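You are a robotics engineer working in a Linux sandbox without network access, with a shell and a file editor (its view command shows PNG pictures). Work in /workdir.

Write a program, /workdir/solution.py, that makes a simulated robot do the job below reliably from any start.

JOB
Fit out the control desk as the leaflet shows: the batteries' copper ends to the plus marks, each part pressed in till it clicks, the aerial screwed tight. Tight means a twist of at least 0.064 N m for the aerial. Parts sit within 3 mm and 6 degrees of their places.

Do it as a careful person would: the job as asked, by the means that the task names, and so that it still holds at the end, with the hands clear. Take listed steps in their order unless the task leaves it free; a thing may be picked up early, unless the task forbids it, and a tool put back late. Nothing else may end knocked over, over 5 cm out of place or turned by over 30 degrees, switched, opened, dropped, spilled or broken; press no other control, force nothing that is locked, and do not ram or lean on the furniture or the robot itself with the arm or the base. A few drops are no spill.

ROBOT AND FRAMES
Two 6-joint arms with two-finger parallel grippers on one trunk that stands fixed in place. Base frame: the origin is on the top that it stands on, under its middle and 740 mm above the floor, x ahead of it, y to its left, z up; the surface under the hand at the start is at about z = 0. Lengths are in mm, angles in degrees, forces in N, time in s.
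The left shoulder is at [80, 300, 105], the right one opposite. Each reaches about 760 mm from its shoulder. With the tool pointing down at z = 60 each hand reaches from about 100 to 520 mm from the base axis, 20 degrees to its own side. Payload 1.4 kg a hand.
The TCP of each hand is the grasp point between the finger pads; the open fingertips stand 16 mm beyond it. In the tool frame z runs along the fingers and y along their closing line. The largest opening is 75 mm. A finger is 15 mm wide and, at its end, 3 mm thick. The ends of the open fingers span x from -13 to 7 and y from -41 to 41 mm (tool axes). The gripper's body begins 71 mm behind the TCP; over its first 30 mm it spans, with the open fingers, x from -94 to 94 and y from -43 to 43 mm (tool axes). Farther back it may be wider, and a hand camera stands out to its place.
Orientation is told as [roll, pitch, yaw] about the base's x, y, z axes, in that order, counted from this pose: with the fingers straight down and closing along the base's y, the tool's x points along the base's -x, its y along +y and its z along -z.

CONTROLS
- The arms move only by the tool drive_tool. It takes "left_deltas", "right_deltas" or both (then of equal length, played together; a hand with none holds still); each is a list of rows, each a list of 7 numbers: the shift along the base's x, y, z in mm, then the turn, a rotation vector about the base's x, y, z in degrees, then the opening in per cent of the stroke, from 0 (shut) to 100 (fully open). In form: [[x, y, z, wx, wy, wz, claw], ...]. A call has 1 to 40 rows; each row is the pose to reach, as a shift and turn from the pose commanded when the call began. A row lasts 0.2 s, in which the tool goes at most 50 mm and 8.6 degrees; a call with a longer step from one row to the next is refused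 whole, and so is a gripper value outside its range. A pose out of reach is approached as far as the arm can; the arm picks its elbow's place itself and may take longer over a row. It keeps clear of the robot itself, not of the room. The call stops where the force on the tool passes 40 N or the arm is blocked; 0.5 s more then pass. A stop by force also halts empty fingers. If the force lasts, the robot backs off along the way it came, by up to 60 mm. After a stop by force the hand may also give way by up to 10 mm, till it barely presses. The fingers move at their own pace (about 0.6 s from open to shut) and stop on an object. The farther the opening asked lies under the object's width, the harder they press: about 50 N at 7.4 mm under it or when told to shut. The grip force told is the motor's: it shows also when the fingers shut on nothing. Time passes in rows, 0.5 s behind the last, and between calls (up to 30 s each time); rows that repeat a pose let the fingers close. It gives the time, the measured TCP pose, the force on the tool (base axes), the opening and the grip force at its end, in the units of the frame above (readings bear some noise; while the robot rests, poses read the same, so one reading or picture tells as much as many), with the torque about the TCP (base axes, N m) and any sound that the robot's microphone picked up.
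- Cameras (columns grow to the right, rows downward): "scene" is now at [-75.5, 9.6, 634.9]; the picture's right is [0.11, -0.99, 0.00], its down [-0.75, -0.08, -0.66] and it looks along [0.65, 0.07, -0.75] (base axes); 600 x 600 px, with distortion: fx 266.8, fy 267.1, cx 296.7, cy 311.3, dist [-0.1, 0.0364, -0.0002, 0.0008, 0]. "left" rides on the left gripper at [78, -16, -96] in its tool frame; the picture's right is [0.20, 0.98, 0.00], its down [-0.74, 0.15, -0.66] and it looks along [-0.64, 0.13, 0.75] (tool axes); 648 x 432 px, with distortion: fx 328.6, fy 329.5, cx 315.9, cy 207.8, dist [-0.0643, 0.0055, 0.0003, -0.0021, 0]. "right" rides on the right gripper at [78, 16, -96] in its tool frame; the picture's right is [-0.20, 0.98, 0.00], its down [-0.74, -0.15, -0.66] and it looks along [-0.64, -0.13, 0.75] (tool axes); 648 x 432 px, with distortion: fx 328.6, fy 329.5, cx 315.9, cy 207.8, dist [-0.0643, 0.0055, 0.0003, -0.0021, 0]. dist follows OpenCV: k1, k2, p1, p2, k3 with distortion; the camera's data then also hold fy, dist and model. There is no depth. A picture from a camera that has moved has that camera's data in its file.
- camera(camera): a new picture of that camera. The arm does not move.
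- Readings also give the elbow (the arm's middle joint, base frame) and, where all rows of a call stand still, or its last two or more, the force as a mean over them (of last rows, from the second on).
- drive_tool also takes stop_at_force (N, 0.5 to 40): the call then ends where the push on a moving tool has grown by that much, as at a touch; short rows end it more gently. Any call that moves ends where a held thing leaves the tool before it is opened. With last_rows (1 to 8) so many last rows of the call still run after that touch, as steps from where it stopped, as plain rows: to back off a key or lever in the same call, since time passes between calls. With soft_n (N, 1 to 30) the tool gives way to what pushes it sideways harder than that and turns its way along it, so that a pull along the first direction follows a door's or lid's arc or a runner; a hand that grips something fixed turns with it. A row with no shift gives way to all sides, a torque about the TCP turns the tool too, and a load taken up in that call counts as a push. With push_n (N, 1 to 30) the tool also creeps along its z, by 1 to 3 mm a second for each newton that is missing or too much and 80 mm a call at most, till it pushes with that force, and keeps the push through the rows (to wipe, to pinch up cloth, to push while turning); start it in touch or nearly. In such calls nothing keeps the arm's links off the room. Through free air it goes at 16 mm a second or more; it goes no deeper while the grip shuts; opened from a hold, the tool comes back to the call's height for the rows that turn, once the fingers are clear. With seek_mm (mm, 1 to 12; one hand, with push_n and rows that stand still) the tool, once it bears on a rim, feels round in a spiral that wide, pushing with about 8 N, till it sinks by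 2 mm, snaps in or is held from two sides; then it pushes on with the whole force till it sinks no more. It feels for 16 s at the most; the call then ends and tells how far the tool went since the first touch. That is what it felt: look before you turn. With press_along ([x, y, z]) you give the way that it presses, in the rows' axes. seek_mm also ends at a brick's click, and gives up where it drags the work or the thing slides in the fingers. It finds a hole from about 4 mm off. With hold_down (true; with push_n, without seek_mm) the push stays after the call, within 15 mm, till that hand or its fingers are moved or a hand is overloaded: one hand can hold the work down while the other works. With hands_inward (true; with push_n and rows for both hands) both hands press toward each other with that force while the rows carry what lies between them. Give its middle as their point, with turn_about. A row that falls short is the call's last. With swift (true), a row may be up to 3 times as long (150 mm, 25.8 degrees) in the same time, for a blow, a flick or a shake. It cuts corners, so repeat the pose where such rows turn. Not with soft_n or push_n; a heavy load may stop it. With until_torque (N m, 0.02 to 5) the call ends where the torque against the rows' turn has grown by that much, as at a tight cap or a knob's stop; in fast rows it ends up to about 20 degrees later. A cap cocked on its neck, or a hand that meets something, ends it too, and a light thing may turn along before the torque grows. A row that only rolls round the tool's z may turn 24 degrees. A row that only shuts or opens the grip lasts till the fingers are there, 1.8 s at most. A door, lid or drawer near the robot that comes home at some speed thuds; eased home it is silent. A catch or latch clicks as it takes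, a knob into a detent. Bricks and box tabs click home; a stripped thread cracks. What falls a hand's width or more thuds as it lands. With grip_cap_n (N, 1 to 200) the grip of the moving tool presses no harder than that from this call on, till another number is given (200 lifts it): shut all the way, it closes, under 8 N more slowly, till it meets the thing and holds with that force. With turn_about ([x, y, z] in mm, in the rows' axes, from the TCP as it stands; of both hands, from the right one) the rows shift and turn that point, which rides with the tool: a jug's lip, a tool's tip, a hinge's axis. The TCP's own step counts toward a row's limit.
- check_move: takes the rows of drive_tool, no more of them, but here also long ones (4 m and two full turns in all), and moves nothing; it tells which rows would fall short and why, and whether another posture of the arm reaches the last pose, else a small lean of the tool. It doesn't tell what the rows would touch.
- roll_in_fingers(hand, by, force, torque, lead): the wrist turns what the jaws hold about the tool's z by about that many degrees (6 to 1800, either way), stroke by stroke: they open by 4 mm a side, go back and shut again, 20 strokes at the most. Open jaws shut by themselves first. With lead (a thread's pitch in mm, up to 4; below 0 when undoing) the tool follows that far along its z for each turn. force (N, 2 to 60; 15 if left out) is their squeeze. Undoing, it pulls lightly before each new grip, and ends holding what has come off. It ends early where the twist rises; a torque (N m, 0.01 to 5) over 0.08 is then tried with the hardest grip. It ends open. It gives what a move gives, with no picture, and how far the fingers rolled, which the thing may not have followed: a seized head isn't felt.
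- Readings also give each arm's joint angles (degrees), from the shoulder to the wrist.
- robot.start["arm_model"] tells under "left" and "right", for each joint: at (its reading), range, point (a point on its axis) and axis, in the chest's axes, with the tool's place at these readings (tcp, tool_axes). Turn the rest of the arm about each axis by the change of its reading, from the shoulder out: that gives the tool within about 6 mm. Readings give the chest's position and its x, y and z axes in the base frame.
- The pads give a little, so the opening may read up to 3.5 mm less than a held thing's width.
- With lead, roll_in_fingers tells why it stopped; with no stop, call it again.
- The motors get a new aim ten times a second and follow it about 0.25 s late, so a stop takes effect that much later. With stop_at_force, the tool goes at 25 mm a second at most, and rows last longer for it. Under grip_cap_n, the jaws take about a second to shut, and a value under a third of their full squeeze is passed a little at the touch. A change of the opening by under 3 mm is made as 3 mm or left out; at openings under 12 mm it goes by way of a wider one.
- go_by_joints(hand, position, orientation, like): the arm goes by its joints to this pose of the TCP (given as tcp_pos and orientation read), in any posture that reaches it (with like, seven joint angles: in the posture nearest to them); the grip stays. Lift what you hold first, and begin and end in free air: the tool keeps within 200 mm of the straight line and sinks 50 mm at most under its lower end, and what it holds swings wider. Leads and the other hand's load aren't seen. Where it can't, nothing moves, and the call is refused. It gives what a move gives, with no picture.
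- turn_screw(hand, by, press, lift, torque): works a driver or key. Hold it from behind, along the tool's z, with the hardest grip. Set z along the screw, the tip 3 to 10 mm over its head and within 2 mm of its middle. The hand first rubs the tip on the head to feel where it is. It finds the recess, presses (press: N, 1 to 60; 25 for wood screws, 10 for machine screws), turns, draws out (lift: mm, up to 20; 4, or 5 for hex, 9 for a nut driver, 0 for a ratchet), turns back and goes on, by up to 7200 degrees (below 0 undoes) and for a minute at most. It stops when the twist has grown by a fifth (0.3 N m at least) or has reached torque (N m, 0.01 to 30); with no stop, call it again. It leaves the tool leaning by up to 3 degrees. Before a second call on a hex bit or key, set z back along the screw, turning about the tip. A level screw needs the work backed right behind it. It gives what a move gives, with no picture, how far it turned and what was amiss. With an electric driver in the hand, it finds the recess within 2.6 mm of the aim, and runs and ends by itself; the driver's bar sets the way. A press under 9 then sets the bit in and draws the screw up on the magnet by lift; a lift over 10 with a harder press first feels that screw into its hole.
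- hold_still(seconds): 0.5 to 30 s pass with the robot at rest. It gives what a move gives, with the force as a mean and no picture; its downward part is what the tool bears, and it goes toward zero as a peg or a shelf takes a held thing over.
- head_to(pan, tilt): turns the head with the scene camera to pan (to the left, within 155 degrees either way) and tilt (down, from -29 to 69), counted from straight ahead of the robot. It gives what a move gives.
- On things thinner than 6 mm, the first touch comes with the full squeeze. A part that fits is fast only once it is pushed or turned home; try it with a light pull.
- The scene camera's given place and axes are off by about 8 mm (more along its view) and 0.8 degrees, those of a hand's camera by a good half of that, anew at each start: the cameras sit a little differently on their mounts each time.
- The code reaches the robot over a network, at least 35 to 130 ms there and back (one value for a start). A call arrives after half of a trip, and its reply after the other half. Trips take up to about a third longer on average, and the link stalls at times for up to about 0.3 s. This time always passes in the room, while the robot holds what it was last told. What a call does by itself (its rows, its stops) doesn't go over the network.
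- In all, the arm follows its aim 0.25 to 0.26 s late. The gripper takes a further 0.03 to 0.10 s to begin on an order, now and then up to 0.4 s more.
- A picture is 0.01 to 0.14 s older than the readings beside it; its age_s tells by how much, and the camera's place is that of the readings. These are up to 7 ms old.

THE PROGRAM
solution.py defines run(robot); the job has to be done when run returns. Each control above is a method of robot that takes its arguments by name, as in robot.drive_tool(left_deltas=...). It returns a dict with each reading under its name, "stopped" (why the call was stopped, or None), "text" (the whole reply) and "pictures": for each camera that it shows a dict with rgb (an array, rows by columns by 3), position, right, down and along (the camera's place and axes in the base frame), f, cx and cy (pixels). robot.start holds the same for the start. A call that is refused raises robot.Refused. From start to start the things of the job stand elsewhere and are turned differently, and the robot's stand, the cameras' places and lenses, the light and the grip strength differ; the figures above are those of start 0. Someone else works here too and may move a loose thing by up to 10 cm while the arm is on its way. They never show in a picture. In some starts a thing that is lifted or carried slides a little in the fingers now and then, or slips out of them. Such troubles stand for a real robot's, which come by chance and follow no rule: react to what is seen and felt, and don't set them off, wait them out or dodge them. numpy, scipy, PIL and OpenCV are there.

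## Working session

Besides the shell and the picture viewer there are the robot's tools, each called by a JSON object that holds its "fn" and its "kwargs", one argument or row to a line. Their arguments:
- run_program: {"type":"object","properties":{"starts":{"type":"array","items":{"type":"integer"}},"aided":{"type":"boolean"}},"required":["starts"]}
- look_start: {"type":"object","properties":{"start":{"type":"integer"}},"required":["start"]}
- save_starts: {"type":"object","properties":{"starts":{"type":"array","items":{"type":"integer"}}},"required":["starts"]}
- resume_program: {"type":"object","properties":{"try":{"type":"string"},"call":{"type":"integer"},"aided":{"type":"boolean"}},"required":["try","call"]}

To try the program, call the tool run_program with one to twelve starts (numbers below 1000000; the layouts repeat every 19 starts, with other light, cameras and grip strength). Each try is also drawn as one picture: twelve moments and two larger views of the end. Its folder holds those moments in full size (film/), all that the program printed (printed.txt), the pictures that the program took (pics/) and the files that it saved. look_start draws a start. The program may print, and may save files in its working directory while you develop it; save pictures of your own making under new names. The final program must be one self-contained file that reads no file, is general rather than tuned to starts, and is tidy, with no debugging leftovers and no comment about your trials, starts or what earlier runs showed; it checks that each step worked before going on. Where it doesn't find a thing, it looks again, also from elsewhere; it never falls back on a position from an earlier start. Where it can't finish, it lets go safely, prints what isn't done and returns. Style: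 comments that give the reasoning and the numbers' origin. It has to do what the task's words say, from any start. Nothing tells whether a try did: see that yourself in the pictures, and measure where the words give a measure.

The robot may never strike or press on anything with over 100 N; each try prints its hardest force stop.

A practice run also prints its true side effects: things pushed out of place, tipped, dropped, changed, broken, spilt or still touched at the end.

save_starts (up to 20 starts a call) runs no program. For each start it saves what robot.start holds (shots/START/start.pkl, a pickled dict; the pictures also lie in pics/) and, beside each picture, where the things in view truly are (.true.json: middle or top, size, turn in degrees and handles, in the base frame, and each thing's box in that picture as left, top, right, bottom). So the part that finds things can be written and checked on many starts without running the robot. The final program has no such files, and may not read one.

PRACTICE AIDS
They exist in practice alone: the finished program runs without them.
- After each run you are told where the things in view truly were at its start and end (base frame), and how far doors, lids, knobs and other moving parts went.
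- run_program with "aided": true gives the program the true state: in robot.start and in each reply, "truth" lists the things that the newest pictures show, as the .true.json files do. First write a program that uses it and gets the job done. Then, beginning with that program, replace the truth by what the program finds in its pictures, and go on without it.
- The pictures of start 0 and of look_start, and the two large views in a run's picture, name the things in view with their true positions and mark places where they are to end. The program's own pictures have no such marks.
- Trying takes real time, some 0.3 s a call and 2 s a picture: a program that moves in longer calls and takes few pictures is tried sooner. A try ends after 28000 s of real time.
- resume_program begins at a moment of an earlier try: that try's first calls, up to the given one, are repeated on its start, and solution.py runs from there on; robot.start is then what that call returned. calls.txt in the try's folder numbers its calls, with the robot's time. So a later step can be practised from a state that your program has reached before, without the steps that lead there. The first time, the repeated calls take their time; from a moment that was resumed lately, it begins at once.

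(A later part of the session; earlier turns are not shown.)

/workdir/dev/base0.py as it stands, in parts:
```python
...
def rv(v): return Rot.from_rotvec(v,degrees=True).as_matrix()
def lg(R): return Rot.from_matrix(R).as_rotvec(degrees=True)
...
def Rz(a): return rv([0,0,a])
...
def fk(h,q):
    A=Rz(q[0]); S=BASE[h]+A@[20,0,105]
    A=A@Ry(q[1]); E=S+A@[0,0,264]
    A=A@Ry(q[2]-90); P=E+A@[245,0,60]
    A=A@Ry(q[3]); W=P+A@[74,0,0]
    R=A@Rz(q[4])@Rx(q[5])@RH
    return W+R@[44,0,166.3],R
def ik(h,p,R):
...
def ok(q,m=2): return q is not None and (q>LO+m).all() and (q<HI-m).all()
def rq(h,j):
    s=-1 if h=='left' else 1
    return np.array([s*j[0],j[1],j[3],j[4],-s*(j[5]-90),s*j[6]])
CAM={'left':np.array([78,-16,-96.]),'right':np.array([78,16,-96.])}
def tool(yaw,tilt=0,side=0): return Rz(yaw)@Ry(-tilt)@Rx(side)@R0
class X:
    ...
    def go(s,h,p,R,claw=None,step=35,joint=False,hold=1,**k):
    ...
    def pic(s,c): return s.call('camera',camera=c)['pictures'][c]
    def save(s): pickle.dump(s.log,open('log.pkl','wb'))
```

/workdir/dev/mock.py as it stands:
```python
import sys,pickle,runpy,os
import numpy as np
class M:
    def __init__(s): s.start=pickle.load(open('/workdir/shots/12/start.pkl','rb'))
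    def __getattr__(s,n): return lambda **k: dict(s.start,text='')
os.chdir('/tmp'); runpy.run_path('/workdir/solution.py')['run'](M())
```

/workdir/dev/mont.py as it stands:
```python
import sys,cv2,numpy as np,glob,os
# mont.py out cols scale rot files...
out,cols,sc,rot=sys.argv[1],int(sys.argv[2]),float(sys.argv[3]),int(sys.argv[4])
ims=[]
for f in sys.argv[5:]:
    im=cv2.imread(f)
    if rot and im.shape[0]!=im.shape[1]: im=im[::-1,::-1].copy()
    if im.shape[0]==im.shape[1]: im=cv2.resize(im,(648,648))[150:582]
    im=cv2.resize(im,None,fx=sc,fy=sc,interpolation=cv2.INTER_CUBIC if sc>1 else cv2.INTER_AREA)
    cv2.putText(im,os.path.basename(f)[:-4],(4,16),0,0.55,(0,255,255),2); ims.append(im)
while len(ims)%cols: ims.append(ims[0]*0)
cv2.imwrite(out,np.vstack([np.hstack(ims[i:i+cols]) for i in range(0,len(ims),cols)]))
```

View /workdir/v/a.png

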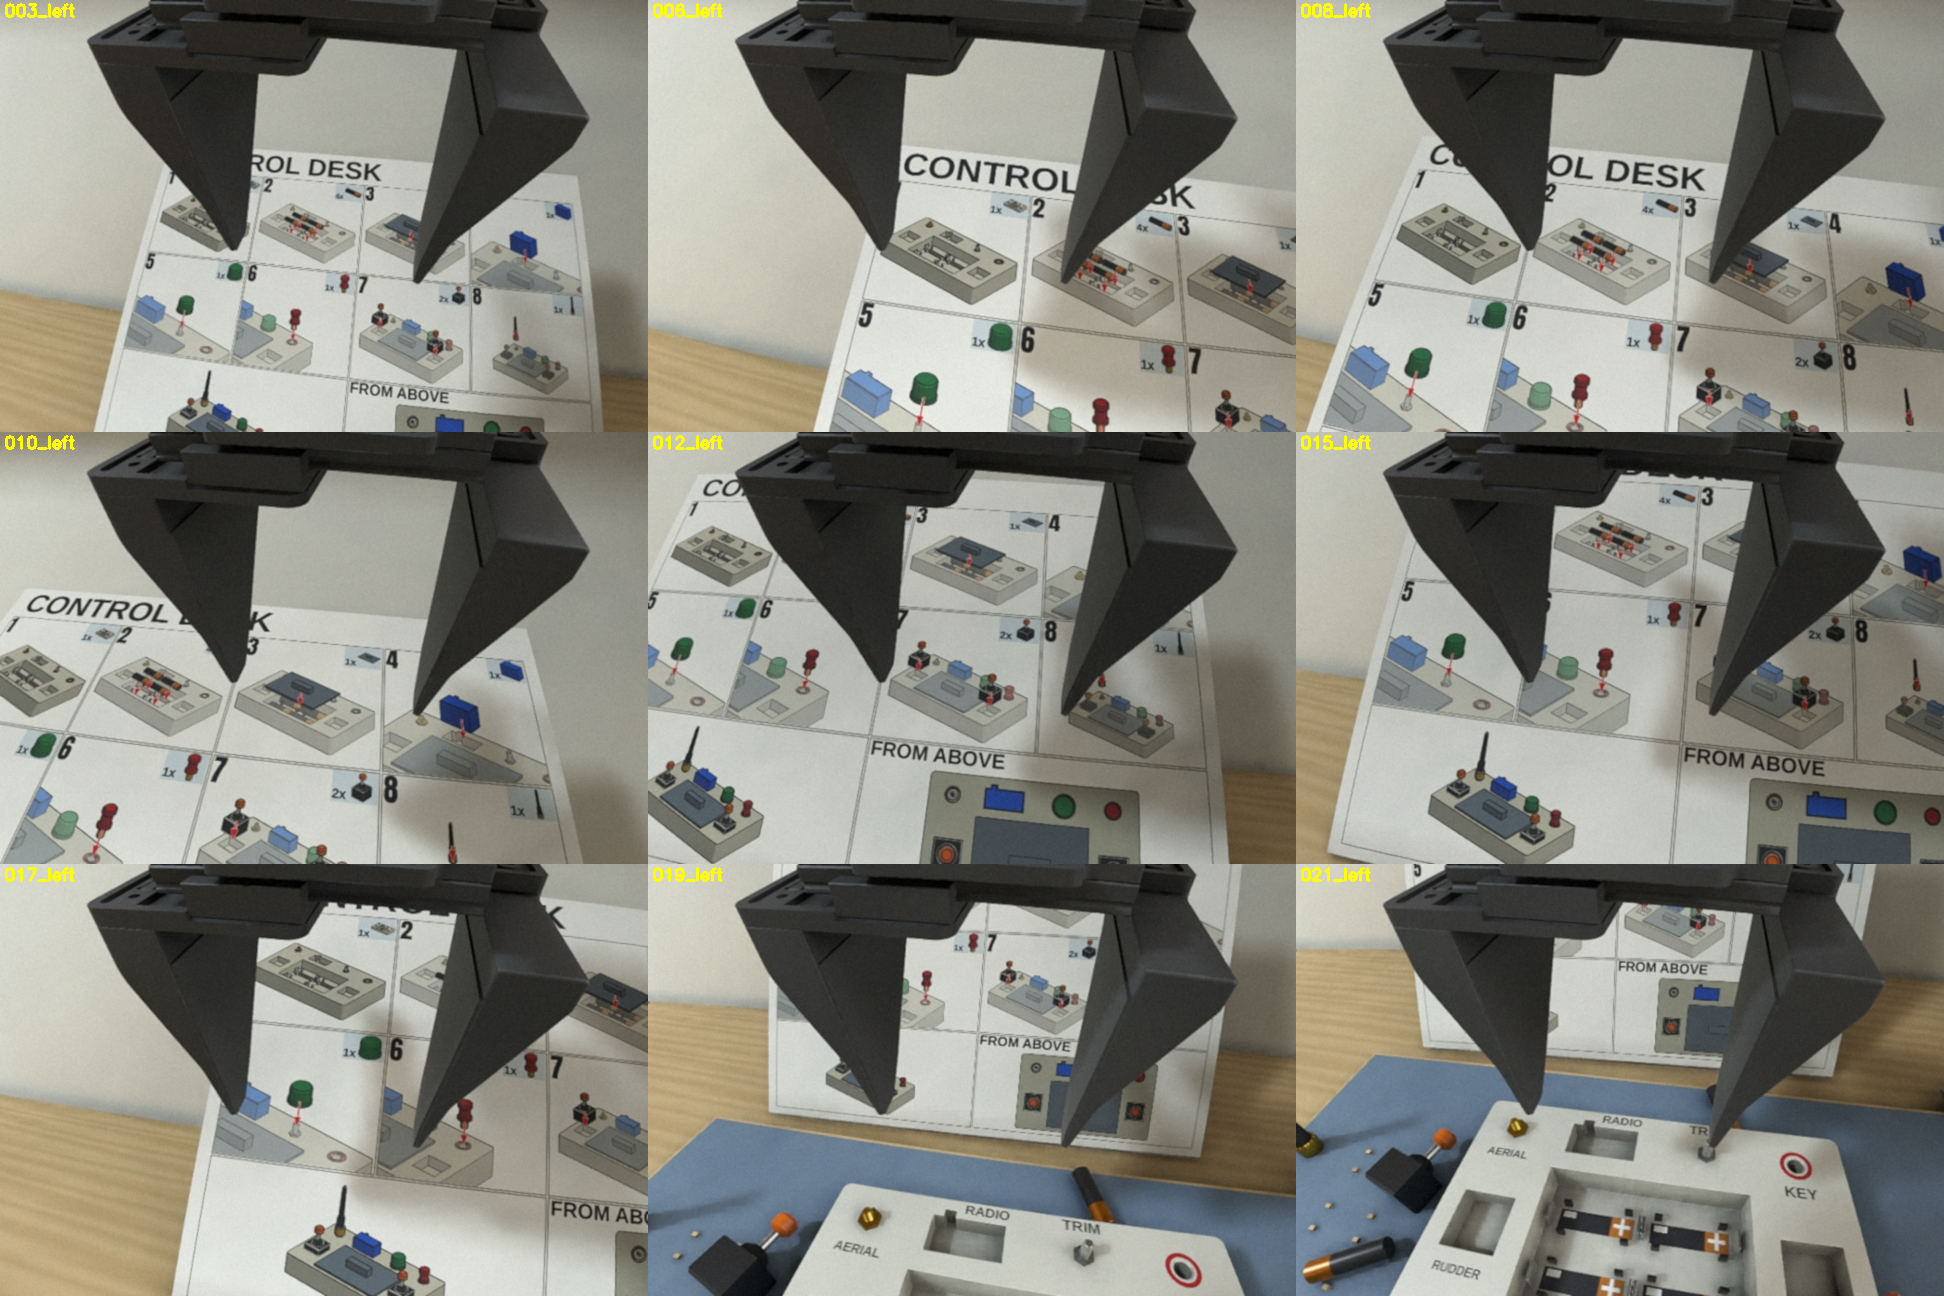

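```bash
cd /workdir; python3 dev/mont.py v/a.png 2 1.5 1 $(ls runs/005_start12/pics/*.png | sed -n 13,18p);  python3 dev/mont.py v/b.png 3 1 1 $(ls runs/005_start12/pics/*.png | sed -n 19,33p)
```

```text
(no output)
```

View /workdir/v/a.png

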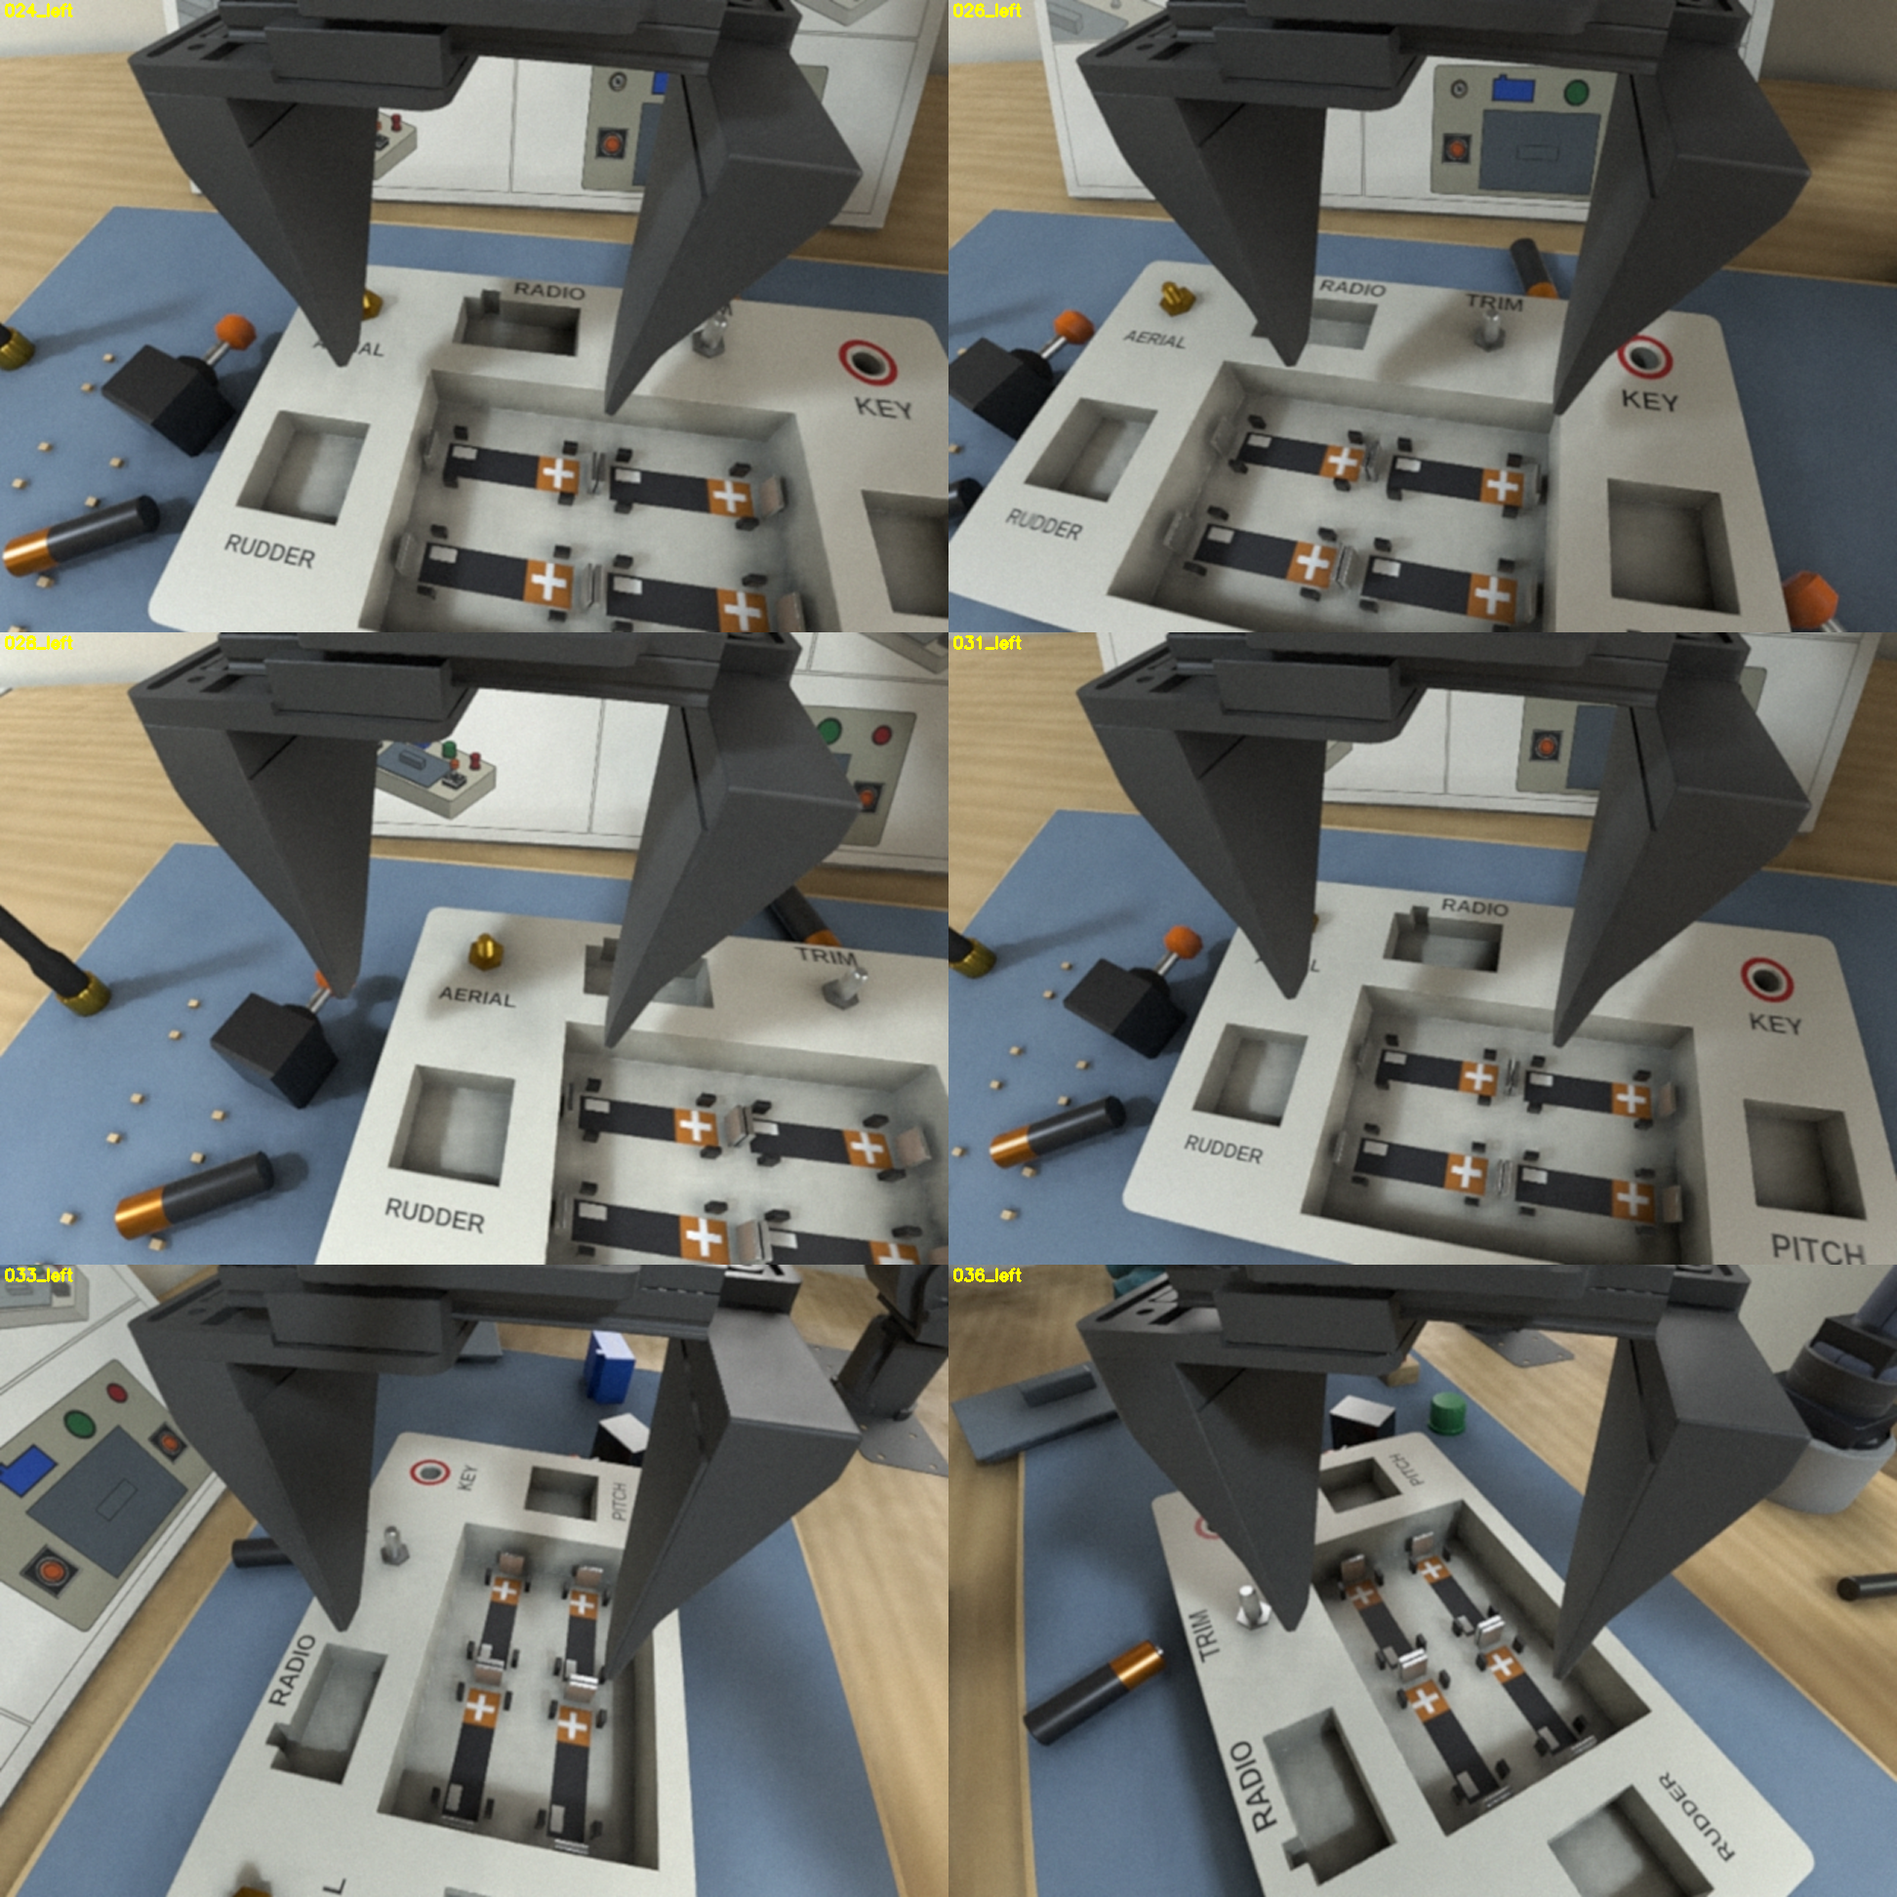

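View /workdir/v/b.png

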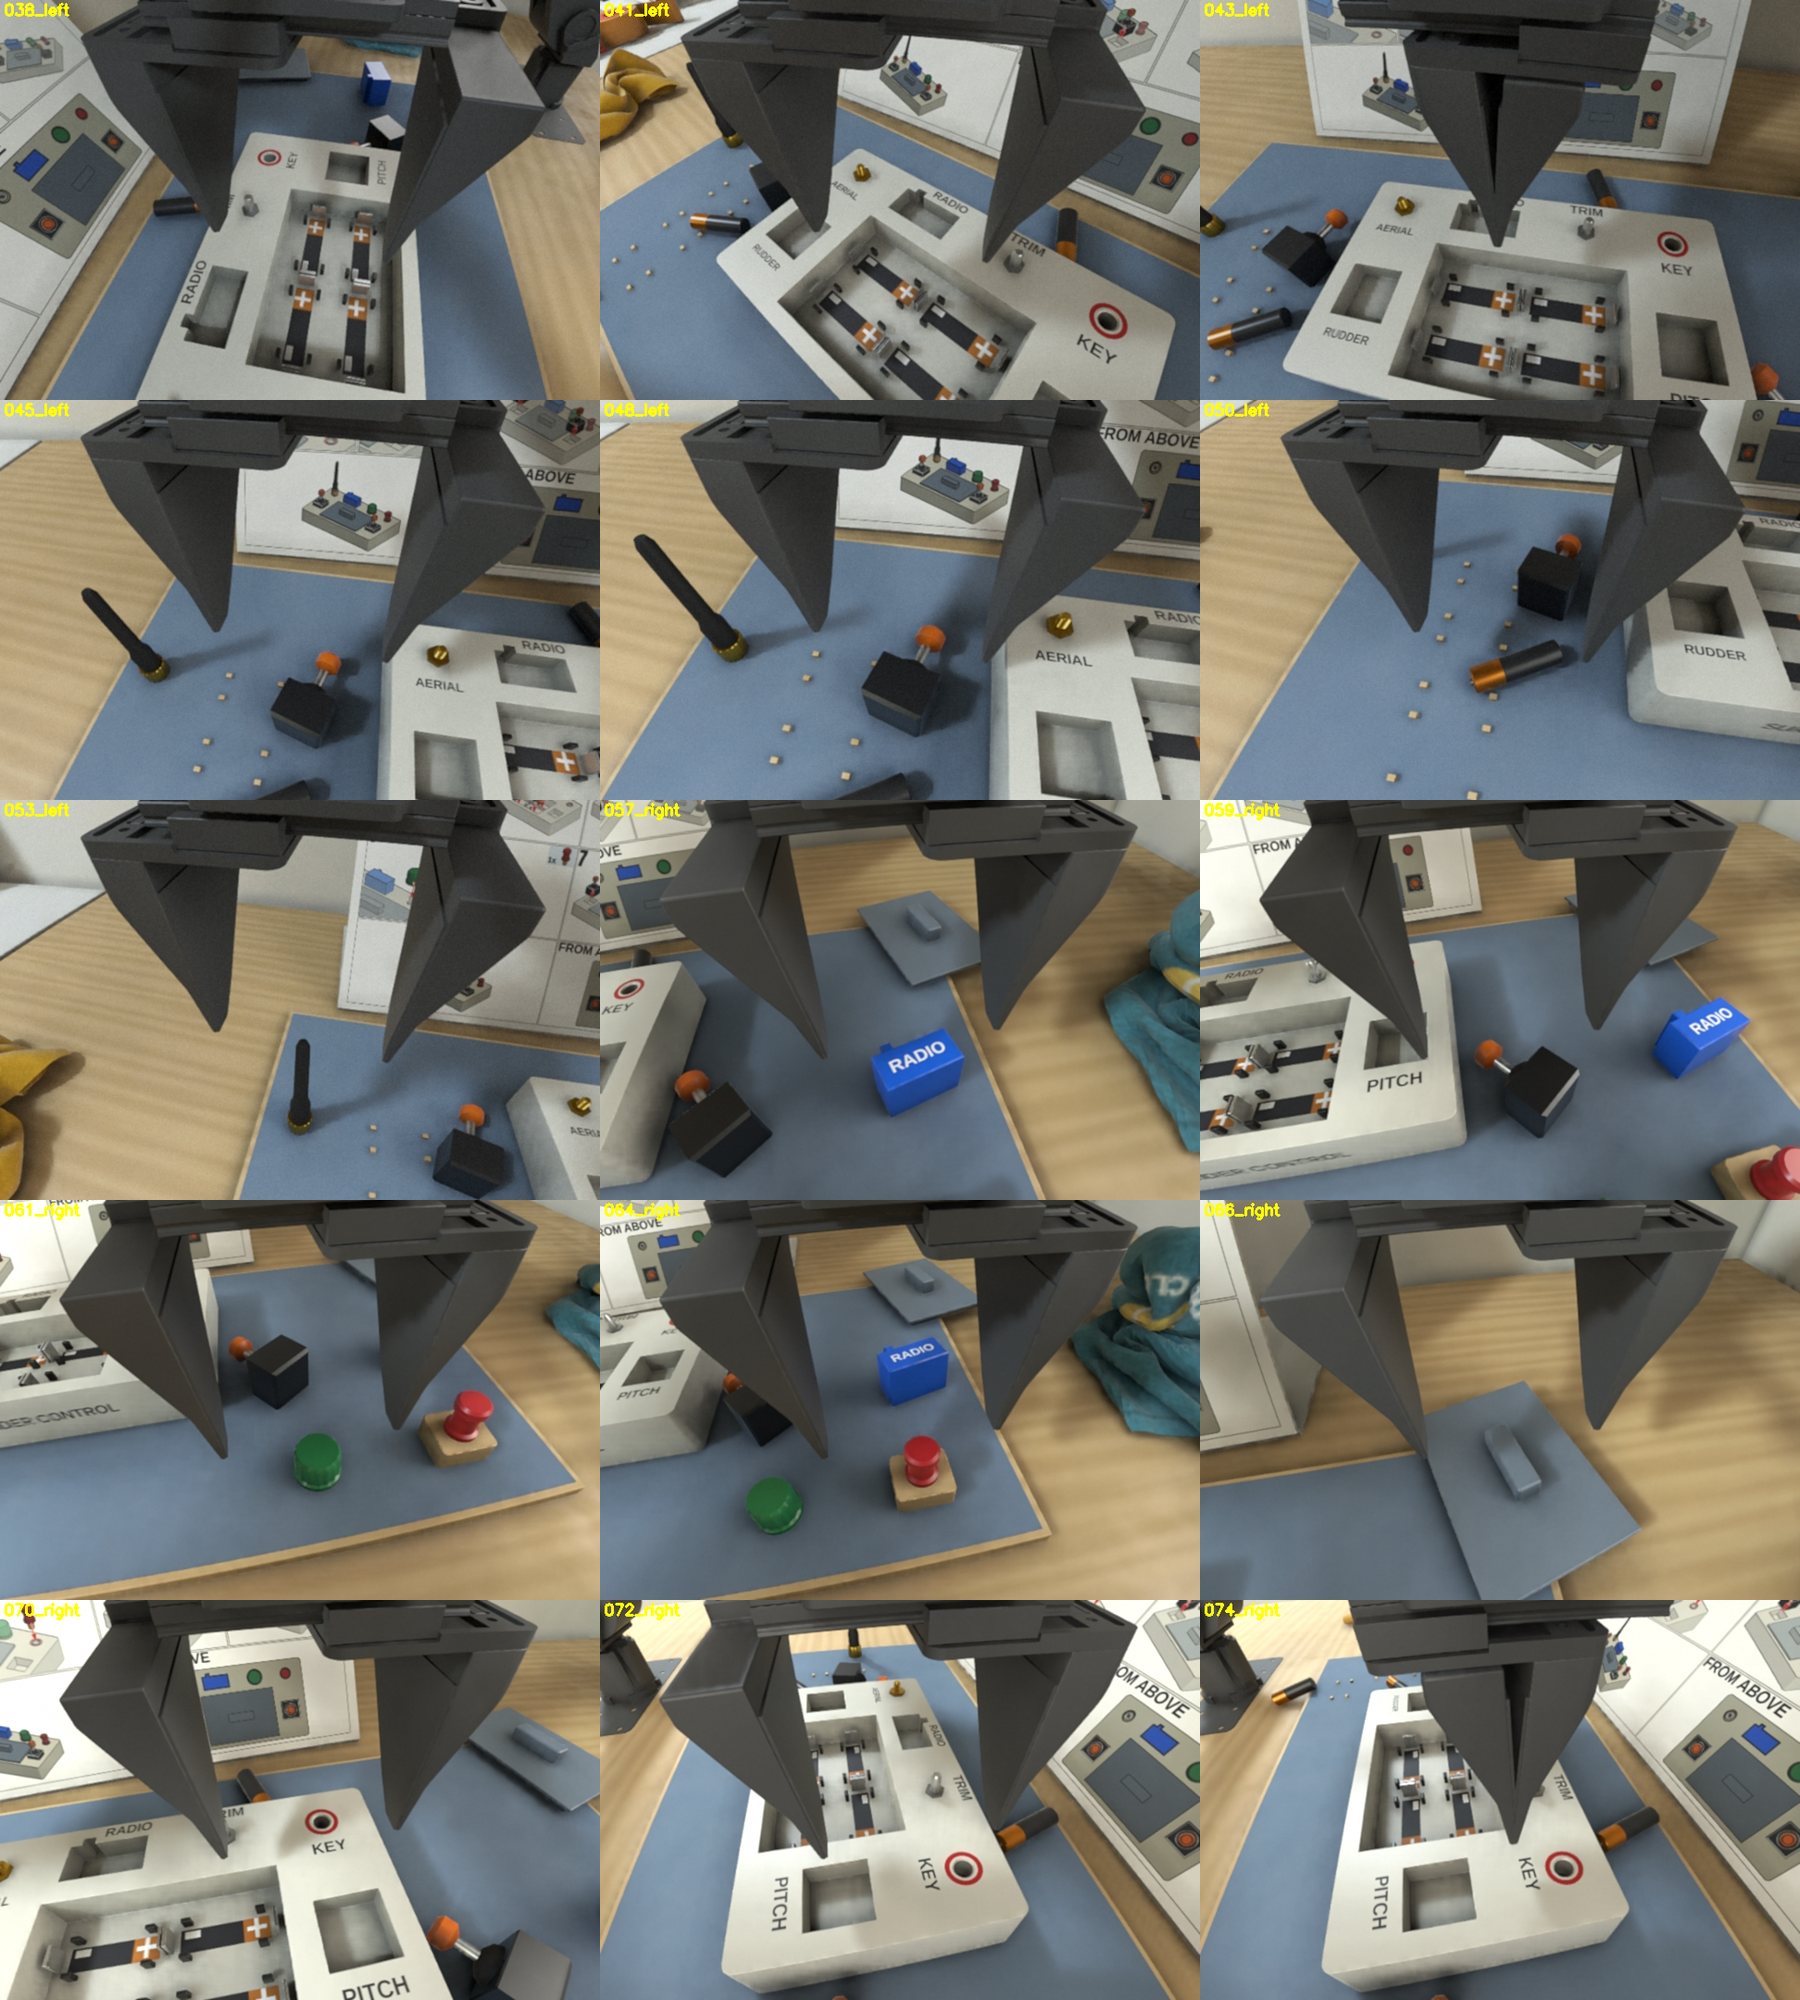

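```bash
cd /workdir; cat > dev/ba0.py <<'EOF'
from base0 import *
from scipy.optimize import least_squares
log=pickle.load(open('../runs/005_start12/log.pkl','rb'))
pics=[];last=None
for n,k,r in log[1:]:
    if n=='camera': pics.append((k['camera'],r['pictures'][k['camera']],last))
    else: last=r
names=[3,6,8,10,12,15,17,19,21,24,26,28,31,33,36,38,41,43,45,48,50,53,57,59,61,64,66,70,72,74]
P=dict(zip(names,pics))
def K(p): return np.array([[p['f'],0,p['cx']],[0,p['fy'],p['cy']],[0,0,1]])
def proj(p,R,t,X):
    c=(np.atleast_2d(X)-t)@R
    return cv2.projectPoints(c,np.zeros(3),np.zeros(3),K(p),p['dist'])[0][:,0]
def pose(p): return np.array([p['right'],p['down'],p['along']]).T,p['position']
s=1932/1944*1.5
obs={24:((0,0),dict(u1=(285,418),u2=(376,431),u3=(343,533),u4=(241,516),b1=(441,376),b2=(811,421),b4=(365,638),k=(884,369),r1=(470,303),r2=(591,316),r3=(587,363),r4=(458,350),p1=(877,499))),
31:((966,644),dict(u1=(1249,1043),u2=(1332,1054),u3=(1304,1146),u4=(1214,1131),b1=(1389,1004),b2=(1724,1046),b4=(1325,1235),p1=(1776,1120),p2=(1879,1134),p3=(1901,1242),p4=(1789,1224),k=(1800,998),r1=(1416,929),r2=(1531,942),r3=(1528,989),r4=(1408,975))),
33:((0,1288),dict(b2=(473,1552),b1=(385,1845),b4=(671,1903),p2=(540,1493),p3=(609,1502),p4=(608,1547),p1=(534,1537),k=(438,1499),r2=(335,1673),r3=(394,1684),r4=(349,1816),r1=(283,1803))),
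36:((966,1288),dict(b3=(1490,1528),b4=(1681,1743),b1=(1472,1869),r3=(1357,1740),r2=(1286,1768),r4=(1422,1878),r1=(1339,1918),u2=(1577,1878),u3=(1661,1819))),
26:((966,0),dict(u1=(1101,405),u2=(1178,417),u3=(1131,509),u4=(1043,492),b1=(1248,367),b4=(1127,604),p1=(1637,487),p2=(1744,503),p3=(1773,626),p4=(1643,604),k=(1675,362))),
28:((0,644),dict(u1=(423,1085),u2=(524,1100),u3=(510,1207),u4=(395,1188),b1=(577,1040),b2=(952,1085)))}
O={i:{n:np.array([647,431])-((np.array(v)-o+.5)/s-.5) for n,v in d.items()} for i,(o,d) in obs.items()}
pn=sorted({n for d in O.values() for n in d}); ids=list(O)
def un(x):
    C={i:(rv(x[6*j:6*j+3])@pose(P[i][1])[0],pose(P[i][1])[1]+x[6*j+3:6*j+6]) for j,i in enumerate(ids)}
    X={n:np.array([*x[6*len(ids)+2*j:6*len(ids)+2*j+2],43]) for j,n in enumerate(pn)}
    return C,X
def res(x):
    C,X=un(x)
    return np.concatenate([(proj(P[i][1],*C[i],X[n])[0]-v) for i in ids for n,v in O[i].items()]+[x[:6*len(ids)]/20])
if __name__=='__main__':
    x0=np.concatenate([np.zeros(6*len(ids)),np.tile([330,40],len(pn))])
    r=least_squares(res,x0);C,X=un(r.x)
    print(np.std(r.fun)); print(r.x[:6*len(ids)].reshape(-1,6))
    e=X['b2']-X['b1'];e/=np.linalg.norm(e);Rd=np.array([e,[-e[1],e[0],0],[0,0,1]]).T
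    o=(X['b1']+X['b2'])/2
    for n in pn: print(n,(X[n]-o)@Rd)
    C={i:(Rd.T@C[i][0],Rd.T@(C[i][1]-o)) for i in ids}
    pickle.dump(C,open('C0.pkl','wb'))
    gx,gy=np.meshgrid(np.arange(-130,130,.25),np.arange(60,-110,-.25))
    G=np.stack([gx.ravel(),gy.ravel(),0*gx.ravel()],1)
    i=31
    uv=proj(P[i][1],*C[i],G).astype('f4').reshape(*gx.shape,2)
    cv2.imwrite('../v/a.png',cv2.remap(P[i][1]['rgb'][:,:,::-1],uv,None,cv2.INTER_CUBIC))
EOF
cd dev; python3 ba0.py
```

```text
0.6249809577901936
[[  1.5   3.2  -2.2  -2.5  -3.    0.9]
 [  0.8   3.4  -1.9   1.6  -2.2   1.5]
 [  2.3   2.3  -2.1  -0.4  -0.4  -0.4]
 [ -1.8   4.6  -1.6   5.4   8.5 -11.1]
 [  1.6   3.   -2.1  -0.9  -0.3  -0.3]
 [  0.6   2.9  -2.4  -3.2  -2.6   0.8]]
b1 [-58.6   0.    0. ]
b2 [58.6 -0.   0. ]
b3 [ 67.2 -84.    0. ]
b4 [-58.8 -77.4   0. ]
k [87.6 23.1  0. ]
p1 [ 72.6 -23.2   0. ]
p2 [103.5 -23.4   0. ]
p3 [104.6 -54.7   0. ]
p4 [ 72.9 -54.    0. ]
r1 [-54.2  33.1   0. ]
r2 [-9.9 33.4  0. ]
r3 [-9.9 12.3  0. ]
r4 [-54.3  12.1   0. ]
u1 [-104.6  -23.     0. ]
u2 [-73.4 -22.7   0. ]
u3 [-72.9 -53.9   0. ]
u4 [-104.6  -54.7    0. ]
```

View /workdir/v/a.png

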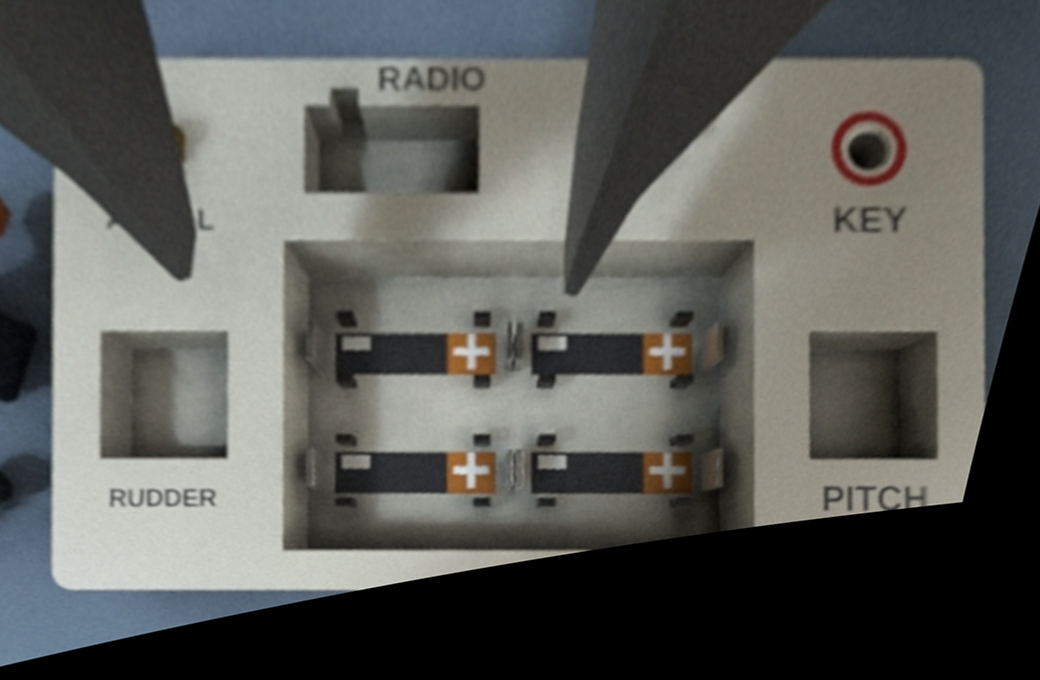

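```bash
cd /workdir; cat > dev/ba1.py <<'EOF'
from ba0 import *
from scipy.ndimage import map_coordinates
np.set_printoptions(precision=2)
def fproj(p,c):
    x=c[:,0]/c[:,2];y=c[:,1]/c[:,2];k1,k2,p1,p2,k3=p['dist'];r=x*x+y*y;d=1+r*(k1+r*(k2+r*k3))
    return np.stack([p['f']*(x*d+2*p1*x*y+p2*(r+2*x*x))+p['cx'],p['fy']*(y*d+p1*(r+2*y*y)+2*p2*x*y)+p['cy']],1)
G0=dict(bx=59,by1=21,by0=-57,jx=89,jy=-18,jh=15.8,rx=-32,ry=44,rw=22,rh=10.7,kx=88,ky=44,kr=9.3,kr2=7,D=23,mx=28,my=-18,mdy=17,ml=23,mw=5.8,mo=9,ox=117,oy=67)
def seg(a,b,n): 
    t=(np.arange(n)+.5)/n; a=np.array(a,float);b=np.array(b,float)
    return a+np.outer(t,b-a),np.tile((b-a)/np.linalg.norm(b-a),(n,1))
def rect(x0,x1,y0,y1,z,nx,ny,m=2):
    return [seg([x0+m,y0,z],[x1-m,y0,z],nx),seg([x1,y0+m,z],[x1,y1-m,z],ny),seg([x1-m,y1,z],[x0+m,y1,z],nx),seg([x0,y1-m,z],[x0,y0+m,z],ny)]
def circ(x,y,z,r,n):
    a=np.arange(n)*2*np.pi/n
    return np.stack([x+r*np.cos(a),y+r*np.sin(a),z+0*a],1),np.stack([-np.sin(a),np.cos(a),0*a],1)
def model(g):
    g=type('g',(),g);L=[]
    L+=rect(-g.bx,g.bx,g.by0,g.by1,0,24,16)
    for s in(-1,1): L+=rect(s*g.jx-g.jh,s*g.jx+g.jh,g.jy-g.jh,g.jy+g.jh,0,8,8)
    L+=rect(g.rx-g.rw,g.rx+g.rw,g.ry-g.rh,g.ry+g.rh,0,10,5)
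    L+=[circ(g.kx,g.ky,0,g.kr,20)]
    for sx in(-1,1):
        for sy in(-1,1):
            L+=rect(sx*g.mx-g.ml,sx*g.mx+g.ml,g.my+sy*g.mdy-g.mw,g.my+sy*g.mdy+g.mw,-g.D,10,3)
    L+=rect(-g.ox,g.ox,-g.oy,g.oy,0,30,20,8)
    return np.vstack([a for a,b in L]),np.vstack([b for a,b in L])
def measure(p,R,t,X,T,r):
    uv=fproj(p,(X-t)@R);d=fproj(p,(X+T*.2-t)@R)-uv;d/=np.linalg.norm(d,axis=1)[:,None];n=d[:,::-1]*[1,-1]
    im=cv2.GaussianBlur(p['rgb'].astype('f4'),(0,0),.7);im=np.sqrt(im)
    s=np.arange(-r-.5,r+.51,.5)
    pr=sum(cv2.remap(im,(uv[:,None]+n[:,None]*s[None,:,None]+k*d[:,None]).astype('f4'),None,cv2.INTER_LINEAR) for k in(-1.5,0,1.5))/3
    pr=pr**2
    gr=np.linalg.norm(pr[:,2:]-pr[:,:-2],axis=2);s=s[1:-1]
    j=np.argmax(gr[:,1:-1]*np.exp(-(s[1:-1]/r)**2/2),1)+1;i=np.arange(len(j))
    a,b,c=gr[i,j-1],gr[i,j],gr[i,j+1]
    o=s[j]+.5*np.clip(.5*(a-c)/(a-2*b+c-1e-6),-.5,.5)
    good=(b>5)&(b>=a)&(b>=c)&(uv>6).all(1)&(uv<[642,426]).all(1)
    return good,uv+o[:,None]*n,n
def gmask(p):
    return cv2.dilate((cv2.morphologyEx((p['rgb'].max(2)<85).astype('u1'),cv2.MORPH_OPEN,np.ones((25,25)))),np.ones((15,15)))
def fit(p,R,t,g):
    X,T=model(g);m=gmask(p)
    for r in(8,5,3,2,2):
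        good,q,n=measure(p,R,t,X,T,r);qi=np.clip(q,0,[647,431]).astype(int);good&=m[qi[:,1],qi[:,0]]==0
        f=lambda x:(((fproj(p,(X-t-x[3:])@rv(x[:3])@R)-q)*n).sum(1))[good]
        s=least_squares(f,np.zeros(6),loss='cauchy',f_scale=r/4);R=rv(s.x[:3])@R;t=t+s.x[3:]
    return R,t,good,q,n,(abs(s.fun)<.7).sum()
def search(p,R,t,g):
    X,T=model(g);im=cv2.GaussianBlur(p['rgb'].astype('f4').mean(2),(0,0),1.5);gx=cv2.Sobel(im,-1,1,0);gy=cv2.Sobel(im,-1,0,1);mg=np.hypot(gx,gy)+15;gx/=mg;gy/=mg
    best=(0,)
    for a in np.arange(-4,4.1,1.5):
        R1=R@Rz(a);uv=fproj(p,(X-t)@R1);d=fproj(p,(X+T*.2-t)@R1)-uv;d/=np.linalg.norm(d,axis=1)[:,None]
        for du in range(-36,37,2):
            dv=np.arange(-36,37,2);u=(uv[:,0]+du+.5).astype(int)+0*dv[:,None];v=(uv[:,1]+dv[:,None]+.5).astype(int)
            ins=(u>=0)&(u<648)&(v>=0)&(v<432);u=u*ins;v=v*ins
            sc=((gx[v,u]*d[:,1]-gy[v,u]*d[:,0])**2*ins).sum(1)
            if sc.max()>best[0]: best=(sc.max(),R1@rv(np.degrees([dv[sc.argmax()]/360,-du/360,0])))
    return best[1]
if __name__=='__main__':
    Rd=Rz(-90);td=np.array([330,40,43.])
    C={i:(R,t+[0,21,0]) for i,(R,t) in pickle.load(open('C0.pkl','rb')).items() if i!=36}
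    for i in(21,36,38,41,43,70,72,74):
        R,t=pose(P[i][1]);R,t=Rd.T@R,Rd.T@(t-td)
        if i<55:R=R@(pose(P[31][1])[0].T@Rd@C[31][0])
        C[i]=(search(P[i][1],R,t,G0),t)
    g=dict(G0);keys=[k for k in g if k not in('ox','kr2','mo')]
    for it in range(4):
        M={}
        for i in C:
            R,t,*m=fit(P[i][1],*C[i],g);C[i]=(R,t);M[i]=m
        ids=[i for i in C if M[i][3]>100];print({i:int(M[i][3]) for i in M})
        def f(x):
            X,T=model({**g,**dict(zip(keys,x))});x=x[len(keys):].reshape(-1,6)
            return np.concatenate([(((fproj(P[i][1],(X-C[i][1]-d[3:])@rv(d[:3])@C[i][0])-M[i][1])*M[i][2]).sum(1))[M[i][0]] for i,d in zip(ids,x)])
        s=least_squares(f,np.r_[[g[k] for k in keys],np.zeros(6*len(ids))],loss='cauchy',f_scale=.4,max_nfev=15)
        g.update(zip(keys,s.x))
        for i,d in zip(ids,s.x[len(keys):].reshape(-1,6)): C[i]=(rv(d[:3])@C[i][0],C[i][1]+d[3:])
    print({k:round(float(v),2) for k,v in g.items()},np.median(abs(s.fun)))
    pickle.dump((C,g),open('C1.pkl','wb'))
    for i in C:
        R,t=pose(P[i][1]);Rt,tt=Rd@C[i][0],Rd@C[i][1]+td
        print(i,lg(Rt@R.T),lg(R.T@Rt),tt-t,rq(P[i][0],P[i][2][P[i][0]+'_joint angles']))
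EOF
cd dev; python3 ba1.py
```

```text
{24: 160, 31: 221, 33: 229, 26: 160, 28: 111, 21: 192, 36: 173, 38: 234, 41: 227, 43: 207, 70: 140, 72: 231, 74: 200}
{24: 210, 31: 262, 33: 244, 26: 216, 28: 157, 21: 242, 36: 237, 38: 256, 41: 262, 43: 253, 70: 197, 72: 238, 74: 225}
{24: 210, 31: 265, 33: 244, 26: 222, 28: 152, 21: 241, 36: 237, 38: 253, 41: 264, 43: 257, 70: 205, 72: 239, 74: 218}
{24: 213, 31: 264, 33: 245, 26: 221, 28: 157, 21: 241, 36: 242, 38: 257, 41: 265, 43: 259, 70: 203, 72: 234, 74: 223}
{'bx': 59.03, 'by1': 20.9, 'by0': -57.03, 'jx': 89.0, 'jy': -18.03, 'jh': 16.0, 'rx': -31.98, 'ry': 43.9, 'rw': 22.0, 'rh': 11.03, 'kx': 88.07, 'ky': 44.16, 'kr': 9.33, 'kr2': 7.0, 'D': 21.65, 'mx': 28.01, 'my': -17.94, 'mdy': 16.99, 'ml': 22.9, 'mw': 5.86, 'mo': 9.0, 'ox': 117.0, 'oy': 66.96} 0.07448845928346283
24 [ 1.28  3.25 -1.8 ] [2.9  0.24 2.63] [5.42 6.4  1.2 ] [-35.5  28.8  78.2  73.5   0.4 -35.6]
31 [ 0.86  2.92 -1.49] [2.66 0.32 2.08] [8.12 6.58 1.81] [-35.5  34.3  69.3  82.5  -4.4 -35.1]
33 [ 2.1   3.06 -1.55] [ 2.71 -2.94 -0.51] [ 8.69  9.37 -0.69] [-48.3  30.9  73.4  76.1  -0.3  41.3]
26 [ 1.67  2.97 -1.68] [2.59 0.55 2.73] [ 7.41  8.24 -0.19] [-41.9  37.5  63.9  78.3   0.4 -41.7]
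28 [ 0.85  3.29 -1.82] [ 3.03 -0.09  2.38] [4.87 5.77 1.84] [-29.5  22.8  86.5  71.3   0.5 -29.5]
21 [ 1.74  3.12 -1.73] [2.75 0.42 2.83] [5.78 8.5  0.  ] [-39.9  30.   64.5  81.8   3.  -39.5]
36 [ 2.25  3.07 -1.51] [ 0.55 -3.83 -1.33] [10.2   9.34 -5.78] [-50.3  24.5  82.8  73.   -0.1  79.4]
38 [ 1.8   2.73 -1.88] [ 2.29 -3.   -0.11] [ 8.36  7.95 -1.41] [-48.5  30.3  69.3  80.2   0.1  42. ]
41 [ 1.39  3.12 -1.92] [1.42 1.07 3.49] [ 4.68  5.71 -1.89] [-37.8  26.6  75.5  78.2   0.2 -67.5]
43 [ 1.44  3.02 -1.55] [2.66 0.52 2.51] [6.93 7.7  0.3 ] [-39.5  30.9  68.6  80.2   0.1 -40. ]
70 [ 0.55 -1.46  0.34] [-1.31  0.86  0.3 ] [-4.82  3.99 -6.99] [38.  34.6 68.1 77.1 -0.  37.9]
72 [ 0.64 -0.91  0.19] [-0.81 -0.44 -0.64] [-5.24  0.72 -6.29] [ 46.3  34.2  69.2  76.6  -0.  -43.4]
74 [ 0.6  -0.86  0.26] [-0.77 -0.37 -0.66] [-4.71  1.19 -6.34] [ 46.3  34.3  69.3  76.6   0.1 -43.5]
```

```bash
cd /workdir; cat dev/base0.py > solution.py; cat >> solution.py <<'EOF'
def run(robot):
    x=X(robot)
    rng=np.random.default_rng(1)
    def v(h,p,R,**k):
        x.go(h,p,R,joint=True,**k); x.pic(h)
    d=np.array([t for t in robot.start.get('truth',[{'name':'control desk','centre':[330,40,35]}]) if t['name']=='control desk'][0]['centre'],float)
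    for h,s in(('left',1),('right',-1)):
        x.go(h,[330,s*296,200],tool(0,20),joint=True)
        x.go(h,[d[0],d[1]+s*70,150],tool(-s*40,15),joint=True)
        n=0
        while n<12:
            R=tool(-s*45+rng.uniform(-100,100),rng.uniform(-30,20),rng.uniform(-20,20))
            z=rng.uniform(100,150); cam=R@CAM[h]; al=R@[-.8,0,.6]; al=R@np.array([-.3,0,.95])
            p=np.array([d[0]+rng.uniform(-30,30),d[1]+rng.uniform(-40,40),43])-al*(z+cam[2]-43)/-al[2]-cam
            q=ik(h,p,R)
            if not ok(q,5) or max(p[0],(p+R@[-94,0,-100])[0],(p+R@[94,0,-100])[0])>470: continue
            qa=ik(h,*x.cmd[h])
            if min(fk(h,qa+(q-qa)*t)[0][2] for t in np.linspace(0,1,10))<90: continue
            v(h,p,R); n+=1
        x.go(h,[d[0],d[1]+s*70,150],tool(-s*40,15),joint=True)
        x.go(h,[400,s*200,260],tool(0,55),joint=True)
        for c in(100,75,50,25,0):
            v(h,[400,s*200,260],tool(0,55),claw=c,hold=3)
        x.go(h,[330,s*296,200],tool(0,20),joint=True,claw=100)
    if abs(d[1]-40)<3:
        x.go('right',[300,-100,130],tool(0,0),joint=True)
        v('left',[300,130,320],tool(-90,50))
        v('left',[300,90,250],tool(-90,50))
        x.go('right',[300,-100,130],tool(90,0),joint=True); x.pic('left')
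        v('left',[300,130,320],tool(-90,50))
    x.save()
EOF
python3 dev/mock.py | grep -A3 -e ik -e Error
```

```text
Traceback (most recent call last):
  File "/workdir/dev/mock.py", line 6, in <module>
    os.chdir('/tmp'); runpy.run_path('/workdir/solution.py')['run'](M())
                      ~~~~~~~~~~~~~~~~~~~~~~~~~~~~~~~~~~~~~~~~~~~~~^^^^^
  File "/workdir/solution.py", line 116, in run
    v('left',[300,130,320],tool(-90,50))
    ~^^^^^^^^^^^^^^^^^^^^^^^^^^^^^^^^^^^
  File "/workdir/solution.py", line 94, in v
    x.go(h,p,R,joint=True,**k); x.pic(h)
    ~~~~^^^^^^^^^^^^^^^^^^^^^^
  File "/workdir/solution.py", line 74, in go
    assert ok(qb,0),qb
           ~~^^^^^^
AssertionError: [-16.5   2.9  60.9  97.6 -47.3  65.3]
```

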